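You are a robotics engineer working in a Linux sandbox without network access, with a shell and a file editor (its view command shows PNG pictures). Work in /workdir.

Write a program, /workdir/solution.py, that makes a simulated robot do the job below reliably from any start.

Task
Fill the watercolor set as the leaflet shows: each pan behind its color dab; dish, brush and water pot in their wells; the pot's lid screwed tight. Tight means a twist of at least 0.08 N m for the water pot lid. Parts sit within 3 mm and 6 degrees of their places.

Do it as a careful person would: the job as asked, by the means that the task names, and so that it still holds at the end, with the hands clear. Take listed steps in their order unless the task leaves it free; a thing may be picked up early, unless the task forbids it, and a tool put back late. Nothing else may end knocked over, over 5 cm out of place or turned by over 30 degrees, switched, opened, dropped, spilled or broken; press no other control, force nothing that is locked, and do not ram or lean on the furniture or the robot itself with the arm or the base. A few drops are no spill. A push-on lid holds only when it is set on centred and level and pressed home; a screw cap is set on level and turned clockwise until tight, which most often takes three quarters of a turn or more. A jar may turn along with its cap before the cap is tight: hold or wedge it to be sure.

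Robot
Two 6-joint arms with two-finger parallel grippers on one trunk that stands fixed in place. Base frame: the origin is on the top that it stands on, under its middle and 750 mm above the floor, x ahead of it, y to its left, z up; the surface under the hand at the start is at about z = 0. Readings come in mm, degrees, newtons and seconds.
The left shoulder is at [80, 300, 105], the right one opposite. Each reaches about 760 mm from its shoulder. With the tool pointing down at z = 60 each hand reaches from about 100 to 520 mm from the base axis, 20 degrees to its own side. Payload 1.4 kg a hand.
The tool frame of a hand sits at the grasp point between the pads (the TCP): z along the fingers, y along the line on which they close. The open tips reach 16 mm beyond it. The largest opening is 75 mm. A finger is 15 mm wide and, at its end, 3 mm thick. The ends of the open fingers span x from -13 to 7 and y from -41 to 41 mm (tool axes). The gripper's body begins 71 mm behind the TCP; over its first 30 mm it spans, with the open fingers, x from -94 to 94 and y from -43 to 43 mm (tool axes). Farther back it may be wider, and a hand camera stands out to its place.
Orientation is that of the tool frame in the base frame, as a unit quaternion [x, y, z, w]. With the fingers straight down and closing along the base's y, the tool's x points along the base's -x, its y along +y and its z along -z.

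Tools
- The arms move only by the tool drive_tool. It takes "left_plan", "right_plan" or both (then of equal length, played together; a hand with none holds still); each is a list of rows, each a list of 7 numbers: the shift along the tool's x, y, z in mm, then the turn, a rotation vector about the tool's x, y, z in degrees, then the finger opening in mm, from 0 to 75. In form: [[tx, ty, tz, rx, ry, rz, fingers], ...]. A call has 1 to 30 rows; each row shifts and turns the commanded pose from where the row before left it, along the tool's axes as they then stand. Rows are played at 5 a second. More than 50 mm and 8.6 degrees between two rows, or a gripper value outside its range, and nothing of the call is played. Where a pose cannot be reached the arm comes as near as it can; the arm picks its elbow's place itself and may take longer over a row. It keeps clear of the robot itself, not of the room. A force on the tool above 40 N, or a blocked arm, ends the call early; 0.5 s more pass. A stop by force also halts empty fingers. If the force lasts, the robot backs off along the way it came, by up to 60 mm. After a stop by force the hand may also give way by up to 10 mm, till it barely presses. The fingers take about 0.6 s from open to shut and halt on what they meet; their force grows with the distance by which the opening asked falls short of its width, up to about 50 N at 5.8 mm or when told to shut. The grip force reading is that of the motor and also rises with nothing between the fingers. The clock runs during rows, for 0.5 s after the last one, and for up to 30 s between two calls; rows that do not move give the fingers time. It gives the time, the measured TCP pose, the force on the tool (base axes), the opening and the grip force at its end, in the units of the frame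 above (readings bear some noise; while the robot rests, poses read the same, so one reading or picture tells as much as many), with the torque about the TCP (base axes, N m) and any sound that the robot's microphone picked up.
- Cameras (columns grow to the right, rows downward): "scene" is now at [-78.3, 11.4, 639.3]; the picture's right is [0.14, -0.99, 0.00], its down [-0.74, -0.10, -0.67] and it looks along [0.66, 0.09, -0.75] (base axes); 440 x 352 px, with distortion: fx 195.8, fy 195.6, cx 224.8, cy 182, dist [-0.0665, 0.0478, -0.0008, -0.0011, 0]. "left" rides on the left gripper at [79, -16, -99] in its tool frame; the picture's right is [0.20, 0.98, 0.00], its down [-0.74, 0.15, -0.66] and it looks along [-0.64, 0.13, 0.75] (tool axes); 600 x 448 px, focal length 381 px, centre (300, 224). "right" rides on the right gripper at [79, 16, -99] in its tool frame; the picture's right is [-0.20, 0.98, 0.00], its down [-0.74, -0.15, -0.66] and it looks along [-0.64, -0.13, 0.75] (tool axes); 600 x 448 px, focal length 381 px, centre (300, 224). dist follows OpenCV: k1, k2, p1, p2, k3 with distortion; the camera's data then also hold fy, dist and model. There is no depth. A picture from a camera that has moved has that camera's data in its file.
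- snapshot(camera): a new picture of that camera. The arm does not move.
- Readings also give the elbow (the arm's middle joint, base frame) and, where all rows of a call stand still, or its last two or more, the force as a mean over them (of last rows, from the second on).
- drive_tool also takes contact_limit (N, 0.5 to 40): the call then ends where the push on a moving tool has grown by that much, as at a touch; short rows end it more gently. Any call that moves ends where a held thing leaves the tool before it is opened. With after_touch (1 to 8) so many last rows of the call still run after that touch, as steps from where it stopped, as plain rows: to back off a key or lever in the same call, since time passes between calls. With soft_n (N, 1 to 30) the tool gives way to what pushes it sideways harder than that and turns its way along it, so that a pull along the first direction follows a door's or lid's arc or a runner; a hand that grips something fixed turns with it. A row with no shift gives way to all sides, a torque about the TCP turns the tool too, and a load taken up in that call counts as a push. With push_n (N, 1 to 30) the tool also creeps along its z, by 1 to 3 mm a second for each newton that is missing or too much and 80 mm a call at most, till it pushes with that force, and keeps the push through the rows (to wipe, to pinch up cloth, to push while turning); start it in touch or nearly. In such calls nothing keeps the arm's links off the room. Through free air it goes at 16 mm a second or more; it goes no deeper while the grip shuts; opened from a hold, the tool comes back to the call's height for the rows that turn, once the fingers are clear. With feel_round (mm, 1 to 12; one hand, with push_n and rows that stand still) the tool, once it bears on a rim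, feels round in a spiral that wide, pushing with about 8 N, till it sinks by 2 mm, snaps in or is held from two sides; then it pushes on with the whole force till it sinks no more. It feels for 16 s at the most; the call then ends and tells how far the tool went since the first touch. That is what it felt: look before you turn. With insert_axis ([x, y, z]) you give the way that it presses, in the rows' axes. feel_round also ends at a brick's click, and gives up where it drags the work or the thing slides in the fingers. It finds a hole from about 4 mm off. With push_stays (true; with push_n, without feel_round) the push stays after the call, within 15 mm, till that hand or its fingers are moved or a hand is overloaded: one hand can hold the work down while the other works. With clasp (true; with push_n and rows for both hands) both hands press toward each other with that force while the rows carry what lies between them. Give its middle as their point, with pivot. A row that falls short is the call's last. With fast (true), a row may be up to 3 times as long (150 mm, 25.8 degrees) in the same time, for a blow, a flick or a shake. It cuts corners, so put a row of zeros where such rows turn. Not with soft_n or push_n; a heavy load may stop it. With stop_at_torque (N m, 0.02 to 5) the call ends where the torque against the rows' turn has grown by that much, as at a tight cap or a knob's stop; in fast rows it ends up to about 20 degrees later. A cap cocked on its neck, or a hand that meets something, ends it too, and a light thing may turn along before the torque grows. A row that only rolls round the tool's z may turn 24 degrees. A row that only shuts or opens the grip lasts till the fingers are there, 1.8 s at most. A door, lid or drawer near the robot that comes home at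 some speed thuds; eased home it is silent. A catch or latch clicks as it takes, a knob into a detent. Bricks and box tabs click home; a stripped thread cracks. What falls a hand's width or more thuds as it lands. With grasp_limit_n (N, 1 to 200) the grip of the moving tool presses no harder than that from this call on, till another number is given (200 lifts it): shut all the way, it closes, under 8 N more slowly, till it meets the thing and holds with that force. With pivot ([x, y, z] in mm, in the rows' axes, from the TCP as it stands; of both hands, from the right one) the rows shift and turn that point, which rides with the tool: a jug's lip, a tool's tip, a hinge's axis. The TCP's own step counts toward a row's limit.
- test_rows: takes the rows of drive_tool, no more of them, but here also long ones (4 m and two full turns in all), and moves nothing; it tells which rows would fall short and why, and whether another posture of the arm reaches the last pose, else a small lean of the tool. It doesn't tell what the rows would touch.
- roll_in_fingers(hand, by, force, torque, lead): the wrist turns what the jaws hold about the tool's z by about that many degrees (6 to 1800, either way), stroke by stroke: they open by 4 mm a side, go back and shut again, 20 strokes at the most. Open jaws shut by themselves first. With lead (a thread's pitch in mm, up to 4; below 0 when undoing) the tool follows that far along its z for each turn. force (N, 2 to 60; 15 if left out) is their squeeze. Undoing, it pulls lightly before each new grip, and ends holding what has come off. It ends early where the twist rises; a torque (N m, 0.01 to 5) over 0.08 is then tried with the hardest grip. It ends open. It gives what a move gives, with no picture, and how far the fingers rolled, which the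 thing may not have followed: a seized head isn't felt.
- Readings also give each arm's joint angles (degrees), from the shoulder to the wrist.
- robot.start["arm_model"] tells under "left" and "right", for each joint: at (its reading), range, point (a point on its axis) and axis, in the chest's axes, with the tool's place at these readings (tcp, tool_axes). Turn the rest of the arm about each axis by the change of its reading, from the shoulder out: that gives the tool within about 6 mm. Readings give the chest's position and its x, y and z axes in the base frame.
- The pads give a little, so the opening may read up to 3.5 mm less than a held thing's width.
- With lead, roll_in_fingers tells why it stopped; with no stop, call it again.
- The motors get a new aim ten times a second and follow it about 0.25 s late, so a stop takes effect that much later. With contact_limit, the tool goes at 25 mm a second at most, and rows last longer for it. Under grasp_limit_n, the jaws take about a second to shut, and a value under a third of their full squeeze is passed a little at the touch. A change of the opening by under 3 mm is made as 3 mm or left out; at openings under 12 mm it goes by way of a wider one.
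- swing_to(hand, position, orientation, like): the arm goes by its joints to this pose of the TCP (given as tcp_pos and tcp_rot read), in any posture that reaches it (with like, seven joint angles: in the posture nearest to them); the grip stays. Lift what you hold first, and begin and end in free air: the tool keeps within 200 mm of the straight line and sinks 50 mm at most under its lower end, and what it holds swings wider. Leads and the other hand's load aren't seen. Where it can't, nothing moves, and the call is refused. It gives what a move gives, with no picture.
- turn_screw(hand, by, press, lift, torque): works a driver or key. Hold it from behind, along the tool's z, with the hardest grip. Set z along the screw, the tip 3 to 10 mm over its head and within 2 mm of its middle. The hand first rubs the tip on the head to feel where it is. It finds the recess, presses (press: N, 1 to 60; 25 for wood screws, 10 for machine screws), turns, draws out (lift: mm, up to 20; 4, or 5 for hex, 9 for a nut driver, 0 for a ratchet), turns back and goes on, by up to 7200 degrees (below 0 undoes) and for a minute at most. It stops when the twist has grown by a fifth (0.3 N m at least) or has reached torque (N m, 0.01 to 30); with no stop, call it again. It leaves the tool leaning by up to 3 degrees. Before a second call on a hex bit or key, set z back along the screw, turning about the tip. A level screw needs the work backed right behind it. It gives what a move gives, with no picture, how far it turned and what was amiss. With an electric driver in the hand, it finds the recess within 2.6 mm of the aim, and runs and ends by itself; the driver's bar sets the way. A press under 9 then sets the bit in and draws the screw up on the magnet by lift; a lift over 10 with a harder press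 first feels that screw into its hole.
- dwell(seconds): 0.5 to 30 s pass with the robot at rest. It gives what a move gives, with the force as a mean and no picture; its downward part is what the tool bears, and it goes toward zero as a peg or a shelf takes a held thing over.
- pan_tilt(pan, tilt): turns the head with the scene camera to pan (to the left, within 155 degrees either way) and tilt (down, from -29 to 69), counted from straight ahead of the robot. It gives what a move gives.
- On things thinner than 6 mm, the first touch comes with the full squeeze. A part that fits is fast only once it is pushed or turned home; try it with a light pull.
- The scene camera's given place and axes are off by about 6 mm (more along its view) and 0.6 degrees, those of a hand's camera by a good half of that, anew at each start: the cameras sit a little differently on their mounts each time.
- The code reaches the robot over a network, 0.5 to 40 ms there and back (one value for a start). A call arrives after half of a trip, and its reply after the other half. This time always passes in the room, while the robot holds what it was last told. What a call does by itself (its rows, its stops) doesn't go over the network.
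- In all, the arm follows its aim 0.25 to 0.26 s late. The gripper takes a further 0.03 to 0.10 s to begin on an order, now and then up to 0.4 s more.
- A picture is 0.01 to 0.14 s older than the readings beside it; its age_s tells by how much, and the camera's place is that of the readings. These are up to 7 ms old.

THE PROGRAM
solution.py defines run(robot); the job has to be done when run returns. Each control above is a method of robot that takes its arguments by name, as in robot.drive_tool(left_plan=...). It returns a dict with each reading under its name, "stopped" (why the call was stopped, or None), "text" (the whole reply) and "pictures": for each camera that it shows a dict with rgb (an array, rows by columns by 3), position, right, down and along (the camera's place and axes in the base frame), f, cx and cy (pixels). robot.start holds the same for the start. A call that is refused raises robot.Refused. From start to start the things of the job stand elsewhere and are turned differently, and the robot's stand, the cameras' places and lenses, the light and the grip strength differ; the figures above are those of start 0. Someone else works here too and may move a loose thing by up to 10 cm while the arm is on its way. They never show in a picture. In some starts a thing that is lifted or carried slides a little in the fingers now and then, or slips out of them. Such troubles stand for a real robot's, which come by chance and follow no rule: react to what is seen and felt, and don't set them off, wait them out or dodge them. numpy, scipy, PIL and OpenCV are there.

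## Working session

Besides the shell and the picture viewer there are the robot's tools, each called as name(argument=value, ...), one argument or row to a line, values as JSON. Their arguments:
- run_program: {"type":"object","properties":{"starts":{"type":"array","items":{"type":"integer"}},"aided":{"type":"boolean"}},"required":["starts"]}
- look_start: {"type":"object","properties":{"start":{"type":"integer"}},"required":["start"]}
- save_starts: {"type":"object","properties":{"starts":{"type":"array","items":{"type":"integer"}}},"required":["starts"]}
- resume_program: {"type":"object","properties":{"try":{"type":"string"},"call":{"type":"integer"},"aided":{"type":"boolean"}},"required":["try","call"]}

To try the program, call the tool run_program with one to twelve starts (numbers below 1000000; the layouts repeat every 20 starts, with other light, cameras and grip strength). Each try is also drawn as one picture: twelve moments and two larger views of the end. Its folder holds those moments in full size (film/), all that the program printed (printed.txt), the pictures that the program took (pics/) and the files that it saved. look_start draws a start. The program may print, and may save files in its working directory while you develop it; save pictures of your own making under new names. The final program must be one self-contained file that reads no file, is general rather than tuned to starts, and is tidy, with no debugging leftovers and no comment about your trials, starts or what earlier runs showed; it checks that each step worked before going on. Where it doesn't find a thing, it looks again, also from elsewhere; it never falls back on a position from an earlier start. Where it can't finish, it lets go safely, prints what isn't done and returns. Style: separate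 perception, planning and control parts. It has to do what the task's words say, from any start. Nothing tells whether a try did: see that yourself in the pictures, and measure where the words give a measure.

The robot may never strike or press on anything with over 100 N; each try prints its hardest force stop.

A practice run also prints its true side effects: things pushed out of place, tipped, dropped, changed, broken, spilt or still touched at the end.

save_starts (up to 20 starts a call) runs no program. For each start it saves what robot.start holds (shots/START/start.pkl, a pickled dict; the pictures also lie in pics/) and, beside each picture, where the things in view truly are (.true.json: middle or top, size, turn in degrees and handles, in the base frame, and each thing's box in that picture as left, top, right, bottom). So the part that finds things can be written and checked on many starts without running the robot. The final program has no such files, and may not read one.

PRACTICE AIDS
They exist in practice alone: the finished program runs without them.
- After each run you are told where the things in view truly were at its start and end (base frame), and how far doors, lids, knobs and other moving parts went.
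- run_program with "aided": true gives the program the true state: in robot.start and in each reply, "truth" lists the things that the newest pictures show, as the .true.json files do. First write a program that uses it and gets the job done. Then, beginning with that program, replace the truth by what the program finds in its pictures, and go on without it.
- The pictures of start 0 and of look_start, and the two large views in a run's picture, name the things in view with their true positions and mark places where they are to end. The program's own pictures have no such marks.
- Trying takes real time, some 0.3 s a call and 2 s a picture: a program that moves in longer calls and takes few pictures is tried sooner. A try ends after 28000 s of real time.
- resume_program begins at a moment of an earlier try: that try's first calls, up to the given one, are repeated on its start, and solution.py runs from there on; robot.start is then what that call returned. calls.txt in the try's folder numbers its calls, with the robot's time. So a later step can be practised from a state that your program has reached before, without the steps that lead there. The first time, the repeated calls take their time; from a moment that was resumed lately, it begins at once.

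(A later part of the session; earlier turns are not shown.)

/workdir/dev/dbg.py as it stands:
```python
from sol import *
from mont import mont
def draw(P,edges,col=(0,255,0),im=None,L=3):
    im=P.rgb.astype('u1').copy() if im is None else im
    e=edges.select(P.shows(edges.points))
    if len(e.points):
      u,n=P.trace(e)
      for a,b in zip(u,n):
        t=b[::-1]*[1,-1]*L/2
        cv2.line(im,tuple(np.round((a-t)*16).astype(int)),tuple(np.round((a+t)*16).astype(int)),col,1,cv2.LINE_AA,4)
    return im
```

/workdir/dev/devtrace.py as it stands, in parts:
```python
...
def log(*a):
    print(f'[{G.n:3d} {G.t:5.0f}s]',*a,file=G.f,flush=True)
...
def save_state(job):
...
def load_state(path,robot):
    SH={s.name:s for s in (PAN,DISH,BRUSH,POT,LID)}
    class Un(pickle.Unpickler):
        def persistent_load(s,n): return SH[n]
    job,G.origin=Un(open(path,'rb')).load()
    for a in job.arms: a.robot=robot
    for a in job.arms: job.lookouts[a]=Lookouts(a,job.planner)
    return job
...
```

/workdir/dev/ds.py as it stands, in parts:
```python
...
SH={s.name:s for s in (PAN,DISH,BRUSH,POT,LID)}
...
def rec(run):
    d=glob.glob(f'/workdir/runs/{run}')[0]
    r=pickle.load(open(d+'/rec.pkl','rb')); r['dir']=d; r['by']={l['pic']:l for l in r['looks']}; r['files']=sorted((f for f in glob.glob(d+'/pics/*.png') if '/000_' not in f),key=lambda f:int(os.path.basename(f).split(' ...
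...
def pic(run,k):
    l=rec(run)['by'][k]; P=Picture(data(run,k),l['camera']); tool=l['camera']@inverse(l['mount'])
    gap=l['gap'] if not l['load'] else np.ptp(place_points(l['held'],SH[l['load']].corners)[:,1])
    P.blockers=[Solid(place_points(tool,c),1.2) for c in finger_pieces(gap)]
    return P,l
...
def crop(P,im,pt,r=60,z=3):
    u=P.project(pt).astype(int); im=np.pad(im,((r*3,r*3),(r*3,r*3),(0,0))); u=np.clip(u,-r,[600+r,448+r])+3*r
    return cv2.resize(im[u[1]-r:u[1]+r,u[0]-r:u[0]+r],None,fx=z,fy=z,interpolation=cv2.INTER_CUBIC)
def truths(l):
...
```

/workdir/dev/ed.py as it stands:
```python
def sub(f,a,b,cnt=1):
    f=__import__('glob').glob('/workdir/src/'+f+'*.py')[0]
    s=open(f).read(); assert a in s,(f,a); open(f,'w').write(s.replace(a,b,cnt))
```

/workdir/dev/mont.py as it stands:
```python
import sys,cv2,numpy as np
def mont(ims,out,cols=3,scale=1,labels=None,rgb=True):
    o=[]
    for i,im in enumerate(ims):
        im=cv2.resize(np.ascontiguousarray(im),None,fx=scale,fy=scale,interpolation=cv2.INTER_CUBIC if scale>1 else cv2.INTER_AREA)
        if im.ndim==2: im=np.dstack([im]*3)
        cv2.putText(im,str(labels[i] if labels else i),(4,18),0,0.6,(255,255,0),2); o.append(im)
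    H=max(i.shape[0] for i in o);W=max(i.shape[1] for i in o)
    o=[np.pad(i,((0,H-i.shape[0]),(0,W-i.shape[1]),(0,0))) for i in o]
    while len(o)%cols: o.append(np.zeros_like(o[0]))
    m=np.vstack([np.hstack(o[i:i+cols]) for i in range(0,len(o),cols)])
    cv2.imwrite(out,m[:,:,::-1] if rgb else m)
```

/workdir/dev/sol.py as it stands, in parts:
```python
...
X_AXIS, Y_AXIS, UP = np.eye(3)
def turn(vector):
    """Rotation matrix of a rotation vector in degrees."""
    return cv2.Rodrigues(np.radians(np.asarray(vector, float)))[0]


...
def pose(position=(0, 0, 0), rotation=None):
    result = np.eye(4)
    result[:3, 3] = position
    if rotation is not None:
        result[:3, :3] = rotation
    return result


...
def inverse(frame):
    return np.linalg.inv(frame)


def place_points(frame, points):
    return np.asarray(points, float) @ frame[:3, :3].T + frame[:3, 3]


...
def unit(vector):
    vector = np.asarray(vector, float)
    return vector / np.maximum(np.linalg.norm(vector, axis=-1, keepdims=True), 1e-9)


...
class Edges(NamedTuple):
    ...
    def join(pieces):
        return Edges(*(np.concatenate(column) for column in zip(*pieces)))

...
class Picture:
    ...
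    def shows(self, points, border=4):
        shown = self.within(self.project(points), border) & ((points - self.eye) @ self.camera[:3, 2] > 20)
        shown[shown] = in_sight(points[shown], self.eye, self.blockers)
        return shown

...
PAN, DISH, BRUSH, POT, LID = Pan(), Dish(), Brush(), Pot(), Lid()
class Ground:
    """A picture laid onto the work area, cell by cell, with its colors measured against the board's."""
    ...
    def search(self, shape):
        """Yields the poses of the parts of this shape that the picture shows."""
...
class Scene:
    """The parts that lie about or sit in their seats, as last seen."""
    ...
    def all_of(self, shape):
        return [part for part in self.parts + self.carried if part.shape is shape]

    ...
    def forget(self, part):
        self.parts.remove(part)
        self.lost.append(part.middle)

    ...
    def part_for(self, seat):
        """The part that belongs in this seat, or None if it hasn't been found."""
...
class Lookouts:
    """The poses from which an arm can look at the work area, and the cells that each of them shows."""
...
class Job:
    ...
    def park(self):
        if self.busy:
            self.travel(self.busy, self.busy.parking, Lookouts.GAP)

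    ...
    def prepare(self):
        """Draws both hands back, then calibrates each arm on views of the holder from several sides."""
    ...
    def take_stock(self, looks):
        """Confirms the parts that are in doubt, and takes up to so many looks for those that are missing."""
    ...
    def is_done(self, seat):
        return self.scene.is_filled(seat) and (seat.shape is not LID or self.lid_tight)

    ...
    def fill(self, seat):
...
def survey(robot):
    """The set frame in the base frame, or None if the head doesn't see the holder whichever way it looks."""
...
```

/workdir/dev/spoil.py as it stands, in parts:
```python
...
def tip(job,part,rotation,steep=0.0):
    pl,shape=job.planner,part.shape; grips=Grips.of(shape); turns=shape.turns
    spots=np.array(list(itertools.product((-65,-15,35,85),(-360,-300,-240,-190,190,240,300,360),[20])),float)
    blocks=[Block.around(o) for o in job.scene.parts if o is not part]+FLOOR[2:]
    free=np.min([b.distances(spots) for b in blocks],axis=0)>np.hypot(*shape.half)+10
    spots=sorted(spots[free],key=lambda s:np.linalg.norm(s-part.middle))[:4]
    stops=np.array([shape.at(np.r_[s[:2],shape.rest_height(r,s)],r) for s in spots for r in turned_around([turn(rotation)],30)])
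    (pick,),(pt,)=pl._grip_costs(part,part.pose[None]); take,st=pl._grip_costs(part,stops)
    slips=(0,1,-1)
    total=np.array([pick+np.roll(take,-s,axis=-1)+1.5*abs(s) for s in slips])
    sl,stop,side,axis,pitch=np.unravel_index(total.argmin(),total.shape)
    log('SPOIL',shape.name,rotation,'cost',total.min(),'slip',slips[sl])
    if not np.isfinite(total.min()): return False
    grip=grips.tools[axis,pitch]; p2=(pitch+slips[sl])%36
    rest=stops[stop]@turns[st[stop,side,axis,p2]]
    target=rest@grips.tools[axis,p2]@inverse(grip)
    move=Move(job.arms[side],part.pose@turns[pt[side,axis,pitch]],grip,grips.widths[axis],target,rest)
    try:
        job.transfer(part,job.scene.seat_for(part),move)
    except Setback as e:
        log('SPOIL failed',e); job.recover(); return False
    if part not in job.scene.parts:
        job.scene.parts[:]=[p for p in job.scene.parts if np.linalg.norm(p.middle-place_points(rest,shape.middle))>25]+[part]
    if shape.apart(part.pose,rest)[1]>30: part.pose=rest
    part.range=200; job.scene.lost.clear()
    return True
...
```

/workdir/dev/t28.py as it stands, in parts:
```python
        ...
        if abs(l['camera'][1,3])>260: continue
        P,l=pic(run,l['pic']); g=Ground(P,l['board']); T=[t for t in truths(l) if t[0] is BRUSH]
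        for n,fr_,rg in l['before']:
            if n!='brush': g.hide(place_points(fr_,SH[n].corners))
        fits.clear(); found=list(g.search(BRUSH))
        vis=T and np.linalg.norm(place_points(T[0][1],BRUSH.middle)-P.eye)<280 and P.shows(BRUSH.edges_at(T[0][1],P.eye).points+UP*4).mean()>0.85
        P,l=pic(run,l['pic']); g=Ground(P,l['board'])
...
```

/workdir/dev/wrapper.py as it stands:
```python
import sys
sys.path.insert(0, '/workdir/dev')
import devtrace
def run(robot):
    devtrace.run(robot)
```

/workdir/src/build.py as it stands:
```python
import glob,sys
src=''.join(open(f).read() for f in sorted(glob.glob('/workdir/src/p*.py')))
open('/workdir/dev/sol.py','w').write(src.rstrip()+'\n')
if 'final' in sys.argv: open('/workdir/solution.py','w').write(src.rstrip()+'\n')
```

```bash
cd /workdir/dev; python3 - <<'E'
s=open('t28.py').read()
a="        fits.clear(); found=list(g.search(BRUSH))\n"
i=s.index(a); s=s.replace(a,''); j=s.index("        P,l=pic(run,l['pic']); g=Ground(P,l['board'])\n        best")
s=s[:j]+a+s[j:]
s+='''
for r in rows:
    if r[2] and r[4].get(True,(0,))[0]<0.7: print('  low',r[0],r[1],r[3],r[4].get(True))
'''
open('t28.py','w').write(s)
E
R="018_start64 018_start70 024_start74 024_start119 024_start102 024_start139 017_start48"
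time (python3 t28.py "[0.5,0.55,-0.65]" 1 2 $R > /tmp/a.txt & python3 t28.py "[0.4,0.45,-0.8]" 1.5 2 $R > /tmp/b.txt; wait); cut -c1-220 /tmp/a.txt /tmp/b.txt
```

```text
['[0.5,0.55,-0.65]', '1'] visible 21 support [0.   0.   0.   0.   0.63] weakest [0.   0.   0.   0.   0.28] tint [0.51 0.53 0.57 0.65 1.  ]
 false 72 support [0.54 0.71 0.77 0.82 0.88]
    [0.88 0.61 0.99] [-0.   -0.17 -0.21] [72.18 13.83 35.21]
    [0.86 0.26 1.  ] [0.26 0.1  0.07] [-53.75  50.08  33.89]
    [0.86 0.32 0.71] [ 0.27 -0.14 -0.38] [-53.1   23.9   35.89]
    [0.85 0.28 0.51] [0.9  0.72 0.7 ] [-50.32  70.04  37.03]
    [0.8  0.32 0.91] [ 0.33  0.07 -0.05] [-52.98  34.    36.69]
    [0.78 0.26 0.96] [-0.06 -0.04  0.03] [124.28  29.52  22.93]
    [0.78 0.54 0.83] [0.63 0.5  0.49] [-53.47  40.22  37.65]
    [0.77 0.22 0.96] [0. 0. 0.] [123.4    7.75  24.51]
    [0.76 0.67 0.96] [-0.14 -0.42 -0.6 ] [71.74 58.82 35.57]
    [0.75 0.33 0.99] [-0.3  -0.21  0.23] [119.19  27.2   28.88]
  low 018_start64 49 [124.6   0.   23. ] (0.6595858938639411, 0.38384526371407085, np.float64(1.0), array([0.37, 0.26, 0.27], dtype=float32), array([124.61,   0.3 ,  22.93]))
  low 018_start64 109 [91.6  9.  16. ] (0.46169432479680494, 0.24399057998365953, np.float64(0.8194444444444444), array([0.18, 0.04, 0.06], dtype=float32), array([79.23, 19.89, 28.17]))
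  low 018_start64 131 [91.6  9.  16. ] None
  low 018_start64 181 [91.6  9.  16. ] None
  low 018_start64 203 [91.6  9.  16. ] None
  low 018_start70 109 [76.6 11.  23. ] None
  low 018_start70 113 [76.6 11.  23. ] (0.4957303879005911, 0.237416882974301, np.float64(0.5416666666666666), array([0.18, 0.04, 0.  ], dtype=float32), array([71.05,  5.63, 34.16]))
  low 018_start70 141 [76.6 11.  23. ] None
  low 018_start70 171 [76.6 11.  23. ] (0.634334849946892, 0.27648910242118807, np.float64(0.625), array([0.3 , 0.19, 0.22], dtype=float32), array([71.32,  5.38, 34.45]))
  low 018_start70 211 [76.6 11.  23. ] (0.48682910391618367, 0.10721496315363098, np.float64(0.6666666666666666), array([ 0.02, -0.14, -0.18], dtype=float32), array([67.88, 17.24, 40.82]))
  low 018_start70 267 [76.6 11.  23. ] None
  low 024_start74 123 [-51.7  41.   29. ] None
['[0.4,0.45,-0.8]', '1.5'] visible 21 support [0.   0.   0.48 0.6  0.81] weakest [0.   0.   0.14 0.35 0.67] tint [0.52 0.54 0.56 0.68 1.  ]
 false 77 support [0.6  0.77 0.82 0.85 0.92]
    [0.92 0.47 0.72] [ 0.25 -0.16 -0.41] [-54.35  10.59  40.83]
    [0.89 0.88 1.  ] [0. 0. 0.] [123.73  -6.25  24.1 ]
    [0.88 0.39 0.63] [ 0.03 -0.41 -0.71] [-53.58  13.46  37.76]
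    [0.86 0.58 0.88] [0.25 0.06 0.04] [119.71 -10.95  31.12]
    [0.84 0.42 0.7 ] [ 0.24 -0.17 -0.4 ] [-53.36  22.11  36.8 ]
    [0.83 0.65 1.  ] [0. 0. 0.] [124.51  42.02  23.01]
    [0.83 0.7  0.96] [-0.15 -0.43 -0.59] [72.01 58.56 35.11]
    [0.83 0.28 0.48] [0.91 0.73 0.71] [-51.04  72.19  34.  ]
    [0.82 0.6  0.87] [ 0.1  -0.12 -0.2 ] [118.84 -11.13  33.  ]
    [0.82 0.75 0.93] [0.24 0.27 0.18] [125.53  41.22  21.68]
  low 018_start64 109 [91.6  9.  16. ] (0.6011709138418889, 0.34584890269766344, np.float64(1.0), array([0.24, 0.11, 0.13], dtype=float32), array([90.85,  9.19, 15.98]))
  low 018_start64 131 [91.6  9.  16. ] (0.6774636230799141, 0.47906288250836143, np.float64(0.7638888888888888), array([ 0.13, -0.02, -0.03], dtype=float32), array([72.26,  3.22, 34.07]))
  low 018_start70 109 [76.6 11.  23. ] None
  low 018_start70 113 [76.6 11.  23. ] (0.5191855429845966, 0.2923401267737723, np.float64(0.5416666666666666), array([ 0.16,  0.01, -0.01], dtype=float32), array([70.64,  5.17, 34.75]))
  low 018_start70 141 [76.6 11.  23. ] None
  low 018_start70 211 [76.6 11.  23. ] (0.4846109153557317, 0.13613266932782228, np.float64(0.6944444444444444), array([ 0.01, -0.14, -0.18], dtype=float32), array([67.59, 17.36, 41.3 ]))
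  low 018_start70 267 [76.6 11.  23. ] None
  low 024_start74 123 [-51.7  41.   29. ] None
real	1m1.418s
user	1m55.098s
sys	0m2.270s
```

```bash
cd /workdir/dev; python3 - <<'E'
from ed import sub
sub('p1','YELLOWER = unit([0.5, 0.55, -0.65])','YELLOWER = 1.5 * unit([0.4, 0.45, -0.8])  # a change of hue alone is faint, so it counts more')
sub('p4','''        points = np.vstack([(self.corners - self.middle) * (share, share, 1) for share in (1, 0.7, 0.35)]) @ rotation.T
        x, y''','''        points = self.bearings @ rotation.T
        x, y''')
sub('p4','''        self.middle = UP * self.height / 2
''','''        self.middle = UP * self.height / 2
        self.bearings = np.vstack([(self.corners - self.middle) * (share, share, 1) for share in (1, 0.7, 0.35)])
''')
sub('p4','''    FROM_SHAFT = pose((0, 0, 4), turn((0, 90, 0)))

''','''    FROM_SHAFT = pose((0, 0, 4), turn((0, 90, 0)))

    def __init__(self):
        super().__init__()
        self.bearings[:, 1] = 0

''')
E
cd ..; python3 src/build.py; cat > dev/cfg.py <<'E'
import sol, devtrace, spoil
from sol import *
from devtrace import log,G
def main(robot):
    job=Job(robot,inverse(survey(robot))); job.prepare(); job.take_stock(40)
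    sc=job.scene
    rng=np.random.default_rng(int(abs(robot.start['left_tcp_pos'][0]*1000+robot.start['right_tcp_pos'][1]*77)))
    observe=Scene.observe
    def blind(s,g):
        for p in s.parts: p.range=200
    Scene.observe=blind
    ks=[int(k) for k in rng.choice(12,2,replace=False)]
    pans=[sc.part_for(sc.seats[k]) for k in ks]
    spoiled=[sc.all_of(LID)[0],sc.all_of(DISH)[0],sc.all_of(POT)[0]]+pans
    for part in spoiled:
        first=(0,90,0) if part.shape is PAN and rng.random()<0.3 else (90,0,0)
        for rot in (first,(180,0,0))[:1+(rng.random()<0.6)]:
            if not spoil.tip(job,part,rot): break
    job.park(); Scene.observe=observe
    for part in spoiled:
        if part in sc.parts: sc.forget(part)
    log('NORMAL'); devtrace.save_state(job)
    for _ in range(2):
        for k in ks+[12,14,15]:
            if not job.is_done(sc.seats[k]): job.fill(sc.seats[k])
    job.park(); print([ (sc.seats[k].name,job.is_done(sc.seats[k])) for k in ks+[12,14,15]])
E
sed -i 's/slips=(0,1,-1)$/slips=(0,1,-1)/' dev/spoil.py; cp dev/wrapper.py solution.py
```

```text
(no output)
```

run_program(
  starts=[61,62,63,65],
  aided=true,
)

```text
start 61: the program ran to its end; ended at 993 s after 531 calls; force stops 0; side effects: none; picture: runs/026_start61/film.png
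truly, at the start (base frame, mm): large watercolor pan middle [380.0, 440.0, 19.0], turned -68.0 degrees; large watercolor pan middle [297.0, -80.0, 19.0], turned -10.0 degrees; square water pot middle [133.0, -145.0, 18.0], turned 126.0 degrees; large watercolor pan middle [220.0, 310.0, 19.0], turned -99.0 degrees; large watercolor pan middle [397.0, 367.0, 19.0], turned 7.0 degrees; short wash brush middle [409.0, 120.0, 23.0], turned -90.0 degrees; large watercolor pan middle [220.0, -70.0, 19.0], turned -95.0 degrees; large watercolor pan middle [220.0, 375.0, 19.0], turned -94.0 degrees; large watercolor pan middle [380.0, -70.0, 19.0], turned -110.0 degrees; large watercolor pan middle [300.0, 310.0, 19.0], turned -110.0 degrees; small mixing dish middle [174.0, -232.0, 20.0], turned -69.0 degrees; large watercolor pan middle [300.0, 375.0, 19.0], turned -102.0 degrees; large watercolor pan middle [380.0, 310.0, 19.0], turned -76.0 degrees; water pot lid middle [338.0, -310.0, 18.0], turned -13.0 degrees; watercolor board middle [305.0, 120.0, 12.0], turned -90.0 degrees; wooden pan holder middle [285.0, 120.0, 21.0], turned -90.0 degrees
truly, at the end (base frame, mm): large watercolor pan middle [380.0, 440.0, 19.0], turned -68.0 degrees; large watercolor pan middle [300.0, 440.0, 19.0], turned -77.0 degrees; large watercolor pan middle [297.0, -80.0, 19.0], turned -10.0 degrees; square water pot middle [323.0, 22.0, 39.0], turned 91.0 degrees; large watercolor pan middle [220.0, 310.0, 19.0], turned -99.0 degrees; large watercolor pan middle [397.0, 367.0, 19.0], turned 7.0 degrees; short wash brush middle [410.0, 120.0, 23.0], turned -89.0 degrees; large watercolor pan middle [220.0, -70.0, 19.0], turned -95.0 degrees; large watercolor pan middle [220.0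, 375.0, 19.0], turned -94.0 degrees; large watercolor pan middle [220.0, 440.0, 19.0], turned -83.0 degrees; large watercolor pan middle [380.0, -70.0, 19.0], turned -110.0 degrees; large watercolor pan middle [279.0, 174.0, 31.0], turned -90.0 degrees; small mixing dish middle [255.0, 26.0, 33.0], turned -167.0 degrees; large watercolor pan middle [300.0, 375.0, 19.0], turned -102.0 degrees; large watercolor pan middle [331.0, 203.0, 31.0], turned -90.0 degrees; water pot lid middle [323.0, 22.0, 57.0], turned -167.0 degrees
lid: the lid is not as it was seen before
[('pan 3 of the front row', True), ('pan 2 of the back row', True), ('dish', True), ('water pot', True), ('lid', True)]

start 62: the program ran to its end; ended at 294 s after 122 calls; force stops 0; side effects: none; picture: runs/026_start62/film.png
truly, at the start (base frame, mm): large watercolor pan middle [339.0, 500.0, 19.0], turned 24.0 degrees; large watercolor pan middle [254.0, 503.0, 19.0], turned 114.0 degrees; large watercolor pan middle [250.0, -20.0, 19.0], turned -89.0 degrees; square water pot middle [266.0, -254.0, 33.0], turned 92.0 degrees; large watercolor pan middle [170.0, 360.0, 19.0], turned -99.0 degrees; large watercolor pan middle [330.0, 425.0, 19.0], turned -110.0 degrees; short wash brush middle [359.0, 170.0, 23.0], turned -90.0 degrees; large watercolor pan middle [178.0, -20.0, 19.0], turned -140.0 degrees; large watercolor pan middle [170.0, 425.0, 19.0], turned -94.0 degrees; large watercolor pan middle [330.0, -20.0, 19.0], turned -110.0 degrees; large watercolor pan middle [250.0, 360.0, 19.0], turned -110.0 degrees; small mixing dish middle [97.0, -138.0, 14.0], turned 85.0 degrees; large watercolor pan middle [250.0, 425.0, 19.0], turned -102.0 degrees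; large watercolor pan middle [330.0, 360.0, 19.0], turned -76.0 degrees; water pot lid middle [242.0, -110.0, 18.0], turned 173.0 degrees; napkin middle [512.0, 577.0, 18.0], its own corners [[548.0, 611.0, 1.0], [592.0, 528.0, 1.0], [517.0, 650.0, 1.0], [477.0, 670.0, 1.0]], 22% lying open
truly, at the end (base frame, mm): large watercolor pan middle [339.0, 500.0, 19.0], turned 24.0 degrees; large watercolor pan middle [254.0, 503.0, 19.0], turned 114.0 degrees; large watercolor pan middle [250.0, -20.0, 19.0], turned -89.0 degrees; square water pot middle [266.0, -254.0, 33.0], turned 92.0 degrees; large watercolor pan middle [170.0, 360.0, 19.0], turned -99.0 degrees; large watercolor pan middle [330.0, 425.0, 19.0], turned -110.0 degrees; short wash brush middle [359.0, 170.0, 23.0], turned -90.0 degrees; large watercolor pan middle [178.0, -20.0, 19.0], turned -140.0 degrees; large watercolor pan middle [170.0, 425.0, 19.0], turned -94.0 degrees; large watercolor pan middle [170.0, 490.0, 19.0], turned -83.0 degrees; large watercolor pan middle [330.0, -20.0, 19.0], turned -110.0 degrees; large watercolor pan middle [250.0, 360.0, 19.0], turned -110.0 degrees; small mixing dish middle [97.0, -138.0, 14.0], turned 85.0 degrees; large watercolor pan middle [250.0, 425.0, 19.0], turned -102.0 degrees; large watercolor pan middle [330.0, 360.0, 19.0], turned -76.0 degrees; water pot lid middle [242.0, -110.0, 18.0], turned 173.0 degrees
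Traceback (most recent call last):
  File "/workdir/dev/devtrace.py", line 127, in run
    cfg.main(rec)
    ~~~~~~~~^^^^^
  File "/workdir/dev/cfg.py", line 14, in main
    spoiled=[sc.all_of(LID)[0],sc.all_of(DISH)[0],sc.all_of(POT)[0]]+pans
                               ~~~~~~~~~~~~~~~^^^
IndexError: list index out of range

start 63: the program ran to its end; ended at 1342 s after 667 calls; force stops 0; side effects: none; picture: runs/026_start63/film.png
truly, at the start (base frame, mm): large watercolor pan middle [379.0, 427.0, 19.0], turned -146.0 degrees; large watercolor pan middle [318.0, -74.0, 19.0], turned 86.0 degrees; square water pot middle [362.0, -140.0, 33.0], turned -82.0 degrees; large watercolor pan middle [220.0, 310.0, 19.0], turned -99.0 degrees; large watercolor pan middle [362.0, 373.0, 19.0], turned 11.0 degrees; short wash brush middle [409.0, 120.0, 23.0], turned -90.0 degrees; large watercolor pan middle [220.0, -70.0, 19.0], turned -95.0 degrees; large watercolor pan middle [220.0, 375.0, 19.0], turned -94.0 degrees; large watercolor pan middle [380.0, -70.0, 19.0], turned -110.0 degrees; large watercolor pan middle [300.0, 310.0, 19.0], turned -110.0 degrees; small mixing dish middle [166.0, -181.0, 18.0], turned 42.0 degrees; large watercolor pan middle [300.0, 375.0, 19.0], turned -102.0 degrees; large watercolor pan middle [370.0, 321.0, 19.0], turned -27.0 degrees; water pot lid middle [371.0, -274.0, 18.0], turned -111.0 degrees; watercolor board middle [305.0, 120.0, 12.0], turned -90.0 degrees; wooden pan holder middle [285.0, 120.0, 21.0], turned -90.0 degrees
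truly, at the end (base frame, mm): large watercolor pan middle [379.0, 427.0, 19.0], turned -146.0 degrees; large watercolor pan middle [300.0, 440.0, 19.0], turned -77.0 degrees; large watercolor pan middle [318.0, -74.0, 19.0], turned 86.0 degrees; square water pot middle [323.0, 22.0, 39.0], turned -179.0 degrees; large watercolor pan middle [220.0, 310.0, 19.0], turned -99.0 degrees; large watercolor pan middle [362.0, 373.0, 19.0], turned 11.0 degrees; short wash brush middle [409.0, 120.0, 23.0], turned -90.0 degrees; large watercolor pan middle [263.0, -84.0, 19.0], turned -94.0 degrees; large watercolor pan middle [220.0, 375.0, 19.0], turned -94.0 degrees; large watercolor pan middle [220.0, 440.0, 19.0], turned -83.0 degrees; large watercolor pan middle [279.0, 203.0, 31.0], turned 90.0 degrees; large watercolor pan middle [300.0, 310.0, 19.0], turned -110.0 degrees; small mixing dish middle [255.0, 27.0, 33.0], turned -60.0 degrees; large watercolor pan middle [279.0, 87.0, 31.0], turned 90.0 degrees; large watercolor pan middle [370.0, 321.0, 19.0], turned -27.0 degrees; water pot lid middle [323.0, 22.0, 57.0], turned -122.0 degrees
pan 6 of the front row: the pan is not as it was seen before
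dish: the dish has slipped out of the fingers
water pot: the water pot is not as it was seen before
water pot: the water pot has slipped out of the fingers
lid: the right arm cannot reach there
lid: the lid is not as it was seen before
lid: the lid is not as it was seen before
lid: the left arm cannot reach there
[('pan 2 of the front row', True), ('pan 6 of the front row', True), ('dish', True), ('water pot', True), ('lid', True)]

start 65: the program ran to its end; ended at 2012 s after 892 calls; force stops 0; side effects: none; picture: runs/026_start65/film.png
truly, at the start (base frame, mm): large watercolor pan middle [380.0, 440.0, 19.0], turned -68.0 degrees; large watercolor pan middle [315.0, 426.0, 19.0], turned -39.0 degrees; large watercolor pan middle [300.0, -70.0, 19.0], turned -89.0 degrees; square water pot middle [314.0, -134.0, 33.0], turned 87.0 degrees; large watercolor pan middle [220.0, 310.0, 19.0], turned -99.0 degrees; large watercolor pan middle [380.0, 375.0, 19.0], turned -110.0 degrees; short wash brush middle [409.0, 120.0, 23.0], turned -90.0 degrees; large watercolor pan middle [220.0, -70.0, 19.0], turned -95.0 degrees; large watercolor pan middle [220.0, 375.0, 19.0], turned -94.0 degrees; large watercolor pan middle [380.0, -70.0, 19.0], turned -110.0 degrees; large watercolor pan middle [300.0, 310.0, 19.0], turned -110.0 degrees; small mixing dish middle [205.0, -216.0, 20.0], turned 36.0 degrees; large watercolor pan middle [300.0, 375.0, 19.0], turned -102.0 degrees; large watercolor pan middle [380.0, 310.0, 19.0], turned -76.0 degrees; water pot lid middle [322.0, -326.0, 15.0], turned -39.0 degrees; watercolor board middle [305.0, 120.0, 12.0], turned -90.0 degrees
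truly, at the end (base frame, mm): large watercolor pan middle [380.0, 440.0, 19.0], turned -68.0 degrees; large watercolor pan middle [331.0, 232.0, 31.0], turned 90.0 degrees; large watercolor pan middle [300.0, -70.0, 19.0], turned -89.0 degrees; square water pot middle [323.0, 22.0, 39.0], turned 91.0 degrees; large watercolor pan middle [220.0, 310.0, 19.0], turned -99.0 degrees; large watercolor pan middle [380.0, 375.0, 19.0], turned -110.0 degrees; short wash brush middle [409.0, 120.0, 23.0], turned -90.0 degrees; large watercolor pan middle [220.0, -70.0, 19.0], turned -95.0 degrees; large watercolor pan middle [279.0, 232.0, 31.0], turned 90.0 degrees; large watercolor pan middle [220.0, 440.0, 19.0], turned -83.0 degrees; large watercolor pan middle [380.0, -70.0, 19.0], turned -110.0 degrees; large watercolor pan middle [300.0, 310.0, 19.0], turned -110.0 degrees; small mixing dish middle [254.0, 26.0, 33.0], turned -175.0 degrees; large watercolor pan middle [300.0, 375.0, 19.0], turned -102.0 degrees; large watercolor pan middle [380.0, 310.0, 19.0], turned -76.0 degrees; water pot lid middle [323.0, 22.0, 57.0], turned 9.0 degrees
pan 1 of the back row: the pan is not as it was seen before
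[('pan 1 of the front row', True), ('pan 1 of the back row', True), ('dish', True), ('water pot', True), ('lid', True)]
```

```bash
cd /workdir/dev; grep -n "dish" ../runs/026_start62/log.txt | cut -c1-170 | head; cat > t29.py <<'E'
# views of a given part in a run
from ds import *
import sys
run,name=sys.argv[1:3]; sh=SH[name]; r=rec(run); lo,hi=(int(sys.argv[3]),int(sys.argv[4])) if len(sys.argv)>3 else (0,9999)
ims=[];labs=[]
for l in r['looks']:
    if not lo<=l['pic']<=hi or l['origin'] is None: continue
    for s,fr,tilt in truths(l):
        if s is sh:
            P,_=pic(run,l['pic']); m=place_points(fr,sh.middle); d=np.linalg.norm(m-P.eye)
            if d<330 and P.shows(m[None])[0]: ims.append(crop(P,P.rgb.astype('u1'),m,80,2)); labs.append(f"{l['pic']} d{d:.0f} e{unit(P.eye-m)[2]:.2f} t{tilt}"); last=m
print(last,labs); mont(ims[:15],'../v/a.png',5,1,labs[:15])
E
python3 t29.py 026_start62 dish
```

```text
111:[ 69   152s]      new dish [-144.8   14.5   32.7] y90 t85 rinf
115:[ 71   157s]      GONE dish [-144.8   14.5   32.7] y90 t85
[-137.7 -308.    14. ] ['50 d259 e0.76 t15']
```

View /workdir/v/a.png

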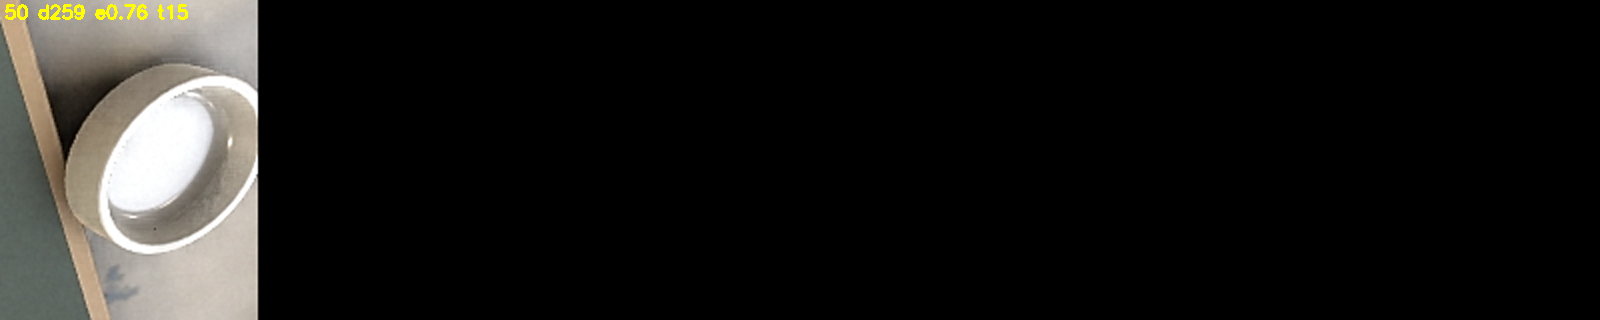

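```bash
cd /workdir/dev; grep "] look" ../runs/026_start62/log.txt | cut -c1-110 | awk 'NR>10' | cut -c13-100 | head -50; cat > t30.py <<'E'
from ds import *
import devtrace,sys
f=sorted(glob.glob(f'/workdir/runs/024_start102/state_*.pkl'),key=lambda f:int(f.split('_')[-1][:-4]))[0]
job=devtrace.load_state(f,None)
C=Lookouts.CELLS
n=sum(L.shows.sum(axis=0) for L in job.lookouts.values())
xs=np.unique(C[:,0]); ys=np.unique(C[:,1])
print([a.foot for a in job.arms],[len(L.tools) for L in job.lookouts.values()])
print('     '+' '.join(f'{y:4.0f}' for y in ys[::2]))
for x,row in zip(xs,n.reshape(len(xs),len(ys))): print(f'{x:4.0f}',' '.join(f'{v:4d}' for v in row[::2]))
E
python3 t30.py
```

```text
 look right pic17 at [   1.5 -120.7   99. ] sup 0.97 n 212 corr [ 0.1 -0.3 -0.2 -0.1 -0.
 look left pic18 at [ 35.1 120.6  98.9] sup 0.95 n 335 corr [ 0.4  0.5 -0.4 -0.1  0.   0
 look left pic19 at [33.9 40.2 99.3] sup 0.94 n 334 corr [ 0.1 -0.   0.1  0.  -0.1 -0.1]
 look left pic20 at [-34.1  79.5  98.9] sup 0.95 n 373 corr [ 0.1 -0.1 -0.2 -0.  -0.  -0
 look left pic21 at [  1.2 159.3  98.6] sup 0.95 n 285 corr [ 0.8 -0.6 -0.8 -0.2 -0.2 -0
 look left pic22 at [ 35.6 120.   99.1] sup 0.94 n 196 corr [ 0.3 -0.6 -0.3  0.1  0.  -0
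 look left pic23 at [-69.9 240.4  98.3] sup 0.92 n 164 corr [ 0.2 -0.6 -0.9 -0.2  0.   0
 look left pic24 at [-34.4 240.1  97.6] sup 0.91 n 106 corr [-0.7  0.1 -0.3 -0.   0.1  0
 look left pic25 at [-35.2 240.1  99.6] sup 0.93 n 131 corr [ 0.4 -0.3 -0.2  0.  -0.1 -0
 look left pic26 at [70.5 40.9 99.2] sup 0.96 n 196 corr [ 0.5  0.4  0.2  0.  -0.1  0. ]
 look left pic27 at [  -0.2 -200.4   99.3] sup 0.99 n 63 corr [ 0.1  0.   0.2  0.  -0.1 
 look left pic28 at [-104.9   -0.8   98.5] sup 0.95 n 220 corr [-0.3 -0.   0.3  0.2  0.1
 look left pic29 at [-36.   80.8  97.8] sup 0.96 n 289 corr [ 0.1  0.2 -0.2  0.1 -0.1  0
 look left pic30 at [-35.6  80.5  98.3] sup 0.96 n 288 corr [-0.1  0.   0.   0.  -0.   0
 look left pic31 at [-104.2   -0.4   98.9] sup 0.93 n 220 corr [-0.  -0.3  0.2  0.1  0.1
 look left pic32 at [-140.   -38.9   98.2] sup 0.95 n 192 corr [-0.   0.2  0.1 -0.  -0. 
 look left pic33 at [-140.   -39.    98.2] sup 0.94 n 195 corr [ 0.  -0.  -0.1 -0.  -0. 
 look left pic34 at [-105.   -80.2   97.8] sup 0.96 n 238 corr [-0.3 -0.3  0.1  0.  -0.1
 look left pic35 at [ -36.7 -120.1   98.4] sup 0.97 n 246 corr [-0.4 -0.9  0.  -0.  -0.1
 look left pic36 at [-139.8    0.6  123.1] sup 0.94 n 117 corr [ 0.2 -0.2  0.2  0.   0. 
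 look left pic37 at [-105.9    0.9   97.4] sup 0.96 n 216 corr [-0.3  0.2  0.2 -0.1  0. 
 look left pic38 at [-34.9 200.7  97.9] sup 0.93 n 156 corr [ 0.1 -0.1 -0.3 -0.   0.   0
 look left pic39 at [ 70.2 240.   99.3] sup 0.95 n 67 corr [ 0.3 -0.4  0.2  0.1 -0.  -0.
 look left pic40 at [-69.8 280.6  98. ] sup 0.86 n 57 corr [ 0.1 -0.2 -0.2 -0.   0.  -0.
 look left pic41 at [  35.5 -198.8   99.1] sup 0.98 n 87 corr [ 0.9  0.4  0.2  0.1 -0.1 
 look left pic42 at [ -72.5 -239.9   97.2] sup 0.93 n 102 corr [-0.5 -0.3 -0.4  0.1 -0.1
 look left pic43 at [  -2.2 -280.1  123.2] sup 0.99 n 46 corr [-0.9 -0.5 -0.2 -0.   0.  
 look left pic44 at [  -0.2 -199.    98.4] sup 0.99 n 95 corr [ 0.1  0.2 -0.2  0.1 -0.  
 look left pic45 at [68.8 80.4 98.3] sup 0.96 n 141 corr [-0.2  0.2  0.1  0.1  0.1  0. ]
 look left pic46 at [ 33.1 320.7  97.6] sup 0.99 n 42 corr [-0.7  0.6 -0.5 -0.   0.1  0.
 look left pic47 at [  0.6 199.4  98.3] sup 0.95 n 257 corr [-0.2 -0.2 -0.1 -0.  -0.   0
 look left pic48 at [-104.6    0.3   98.6] sup 0.94 n 215 corr [ 0.   0.1  0.2  0.   0. 
 look left pic49 at [ 68.4 -81.2  98.8] sup 0.97 n 170 corr [-0.3 -0.2  0.4 -0.  -0.  -0
 look right pic50 at [ -32.9 -400.1   99.8] sup 0.99 n 67 corr [ 1.8 -0.1 -0.1  0.3 -0. 
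 look right pic51 at [   0.6 -281.1  100.5] sup 0.88 n 212 corr [ 0.5 -0.9  0.2 -0.1  0.
 look left pic52 at [-71.4 319.2  98.9] sup 1.00 n 33 corr [-0.4 -0.6 -0.3 -0.1  0.  -0.
 look left pic53 at [ -0.6 400.6  98.2] sup 0.99 n 39 corr [-0.9  0.2 -0.7 -0.  -0.   0.
 look left pic54 at [-139.6  280.4   99.2] sup 1.00 n 28 corr [ 0.1 -0.3 -0.2 -0.1 -0.  
 look right pic55 at [ -68.5 -360.3  100. ] sup 0.97 n 42 corr [ 0.7 -0.3  0.1 -0.1  0. 
 look right pic56 at [ -34.9 -441.7   99.4] sup 1.00 n 27 corr [-0.4 -1.3 -0.6 -0.2  0.2
[array([-180.1,  128. ,    0. ]), array([-180.1, -472. ,    0. ])] [1335, 575]
     -520 -480 -440 -400 -360 -320 -280 -240 -200 -160 -120  -80  -40    0   40   80  120  160  200  240  280  320  360  400  440  480  520
-185    0    0    0    0    9   22   35   43   46   46   46   41   29   21    9    1    0    2   12   33   51   56   64   76   68   49   33
-165    0    0    0    1   10   28   51   61   61   61   62   60   42   23   11    4    2    4   17   44   55   65   74   88   82   59   38
-145    0    0    1    3   19   37   54   74   86   88   81   66   50   36   18   10    7    8   21   44   70   75   88  102  101   75   57
-125    2    3    5   11   29   54   76   91   99  100   99   83   64   48   32   18   12   12   28   55   77   82  100  122  122   95   55
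-105    8    7   13   23   41   65   94  100  131  135  114   96   80   61   42   31   22   25   38   66   80   86  116  124  118   96   70
 -85   15   17   29   36   58   79  113  122  153  150  131  120   96   78   66   47   36   34   60   80   94  103  127  143  134  112   77
 -65   25   27   37   59   75  100  129  146  162  169  158  145  112   92   78   71   58   61   72   84   97  110  142  159  137  107   73
 -45   39   41   50   80   94  120  146  164  190  192  180  162  135  106   95   87   76   85   89  102  111  123  153  158  146  112   85
 -25   47   55   68   94  117  151  170  189  203  194  212  190  153  136  114  104   94   99  106  116  125  149  178  174  150  113   78
  -5   50   68   71  104  137  164  186  197  205  216  220  199  176  154  132  103  113  106  113  138  134  154  170  169  141  118   77
  15   57   72   85  113  152  170  196  214  225  228  233  219  199  169  139  120  116  121  126  134  150  168  169  168  147  106   72
  35   60   77  101  126  156  187  200  220  226  228  228  224  215  185  157  129  133  129  132  142  150  162  167  158  123   97   69
  55   63   89  101  131  160  186  194  217  226  227  234  210  207  184  154  142  133  138  141  146  162  164  161  141  118   96   65
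  75   68   78  102  131  154  174  185  201  204  206  203  201  201  169  151  139  128  135  145  136  151  141  142  129  104   82   56
  95   57   88  105  131  153  160  160  180  186  180  187  174  170  175  153  140  141  133  138  135  151  136  127  106   95   66   46
 115   61   83   99  115  137  145  144  159  148  154  159  152  158  144  156  133  124  136  132  128  130  123  106  101   79   59   41
 135   53   75   90   98  117  120  115  132  130  130  130  124  120  130  117  112  116  116  113  108  107  103   97   73   64   46   34
```

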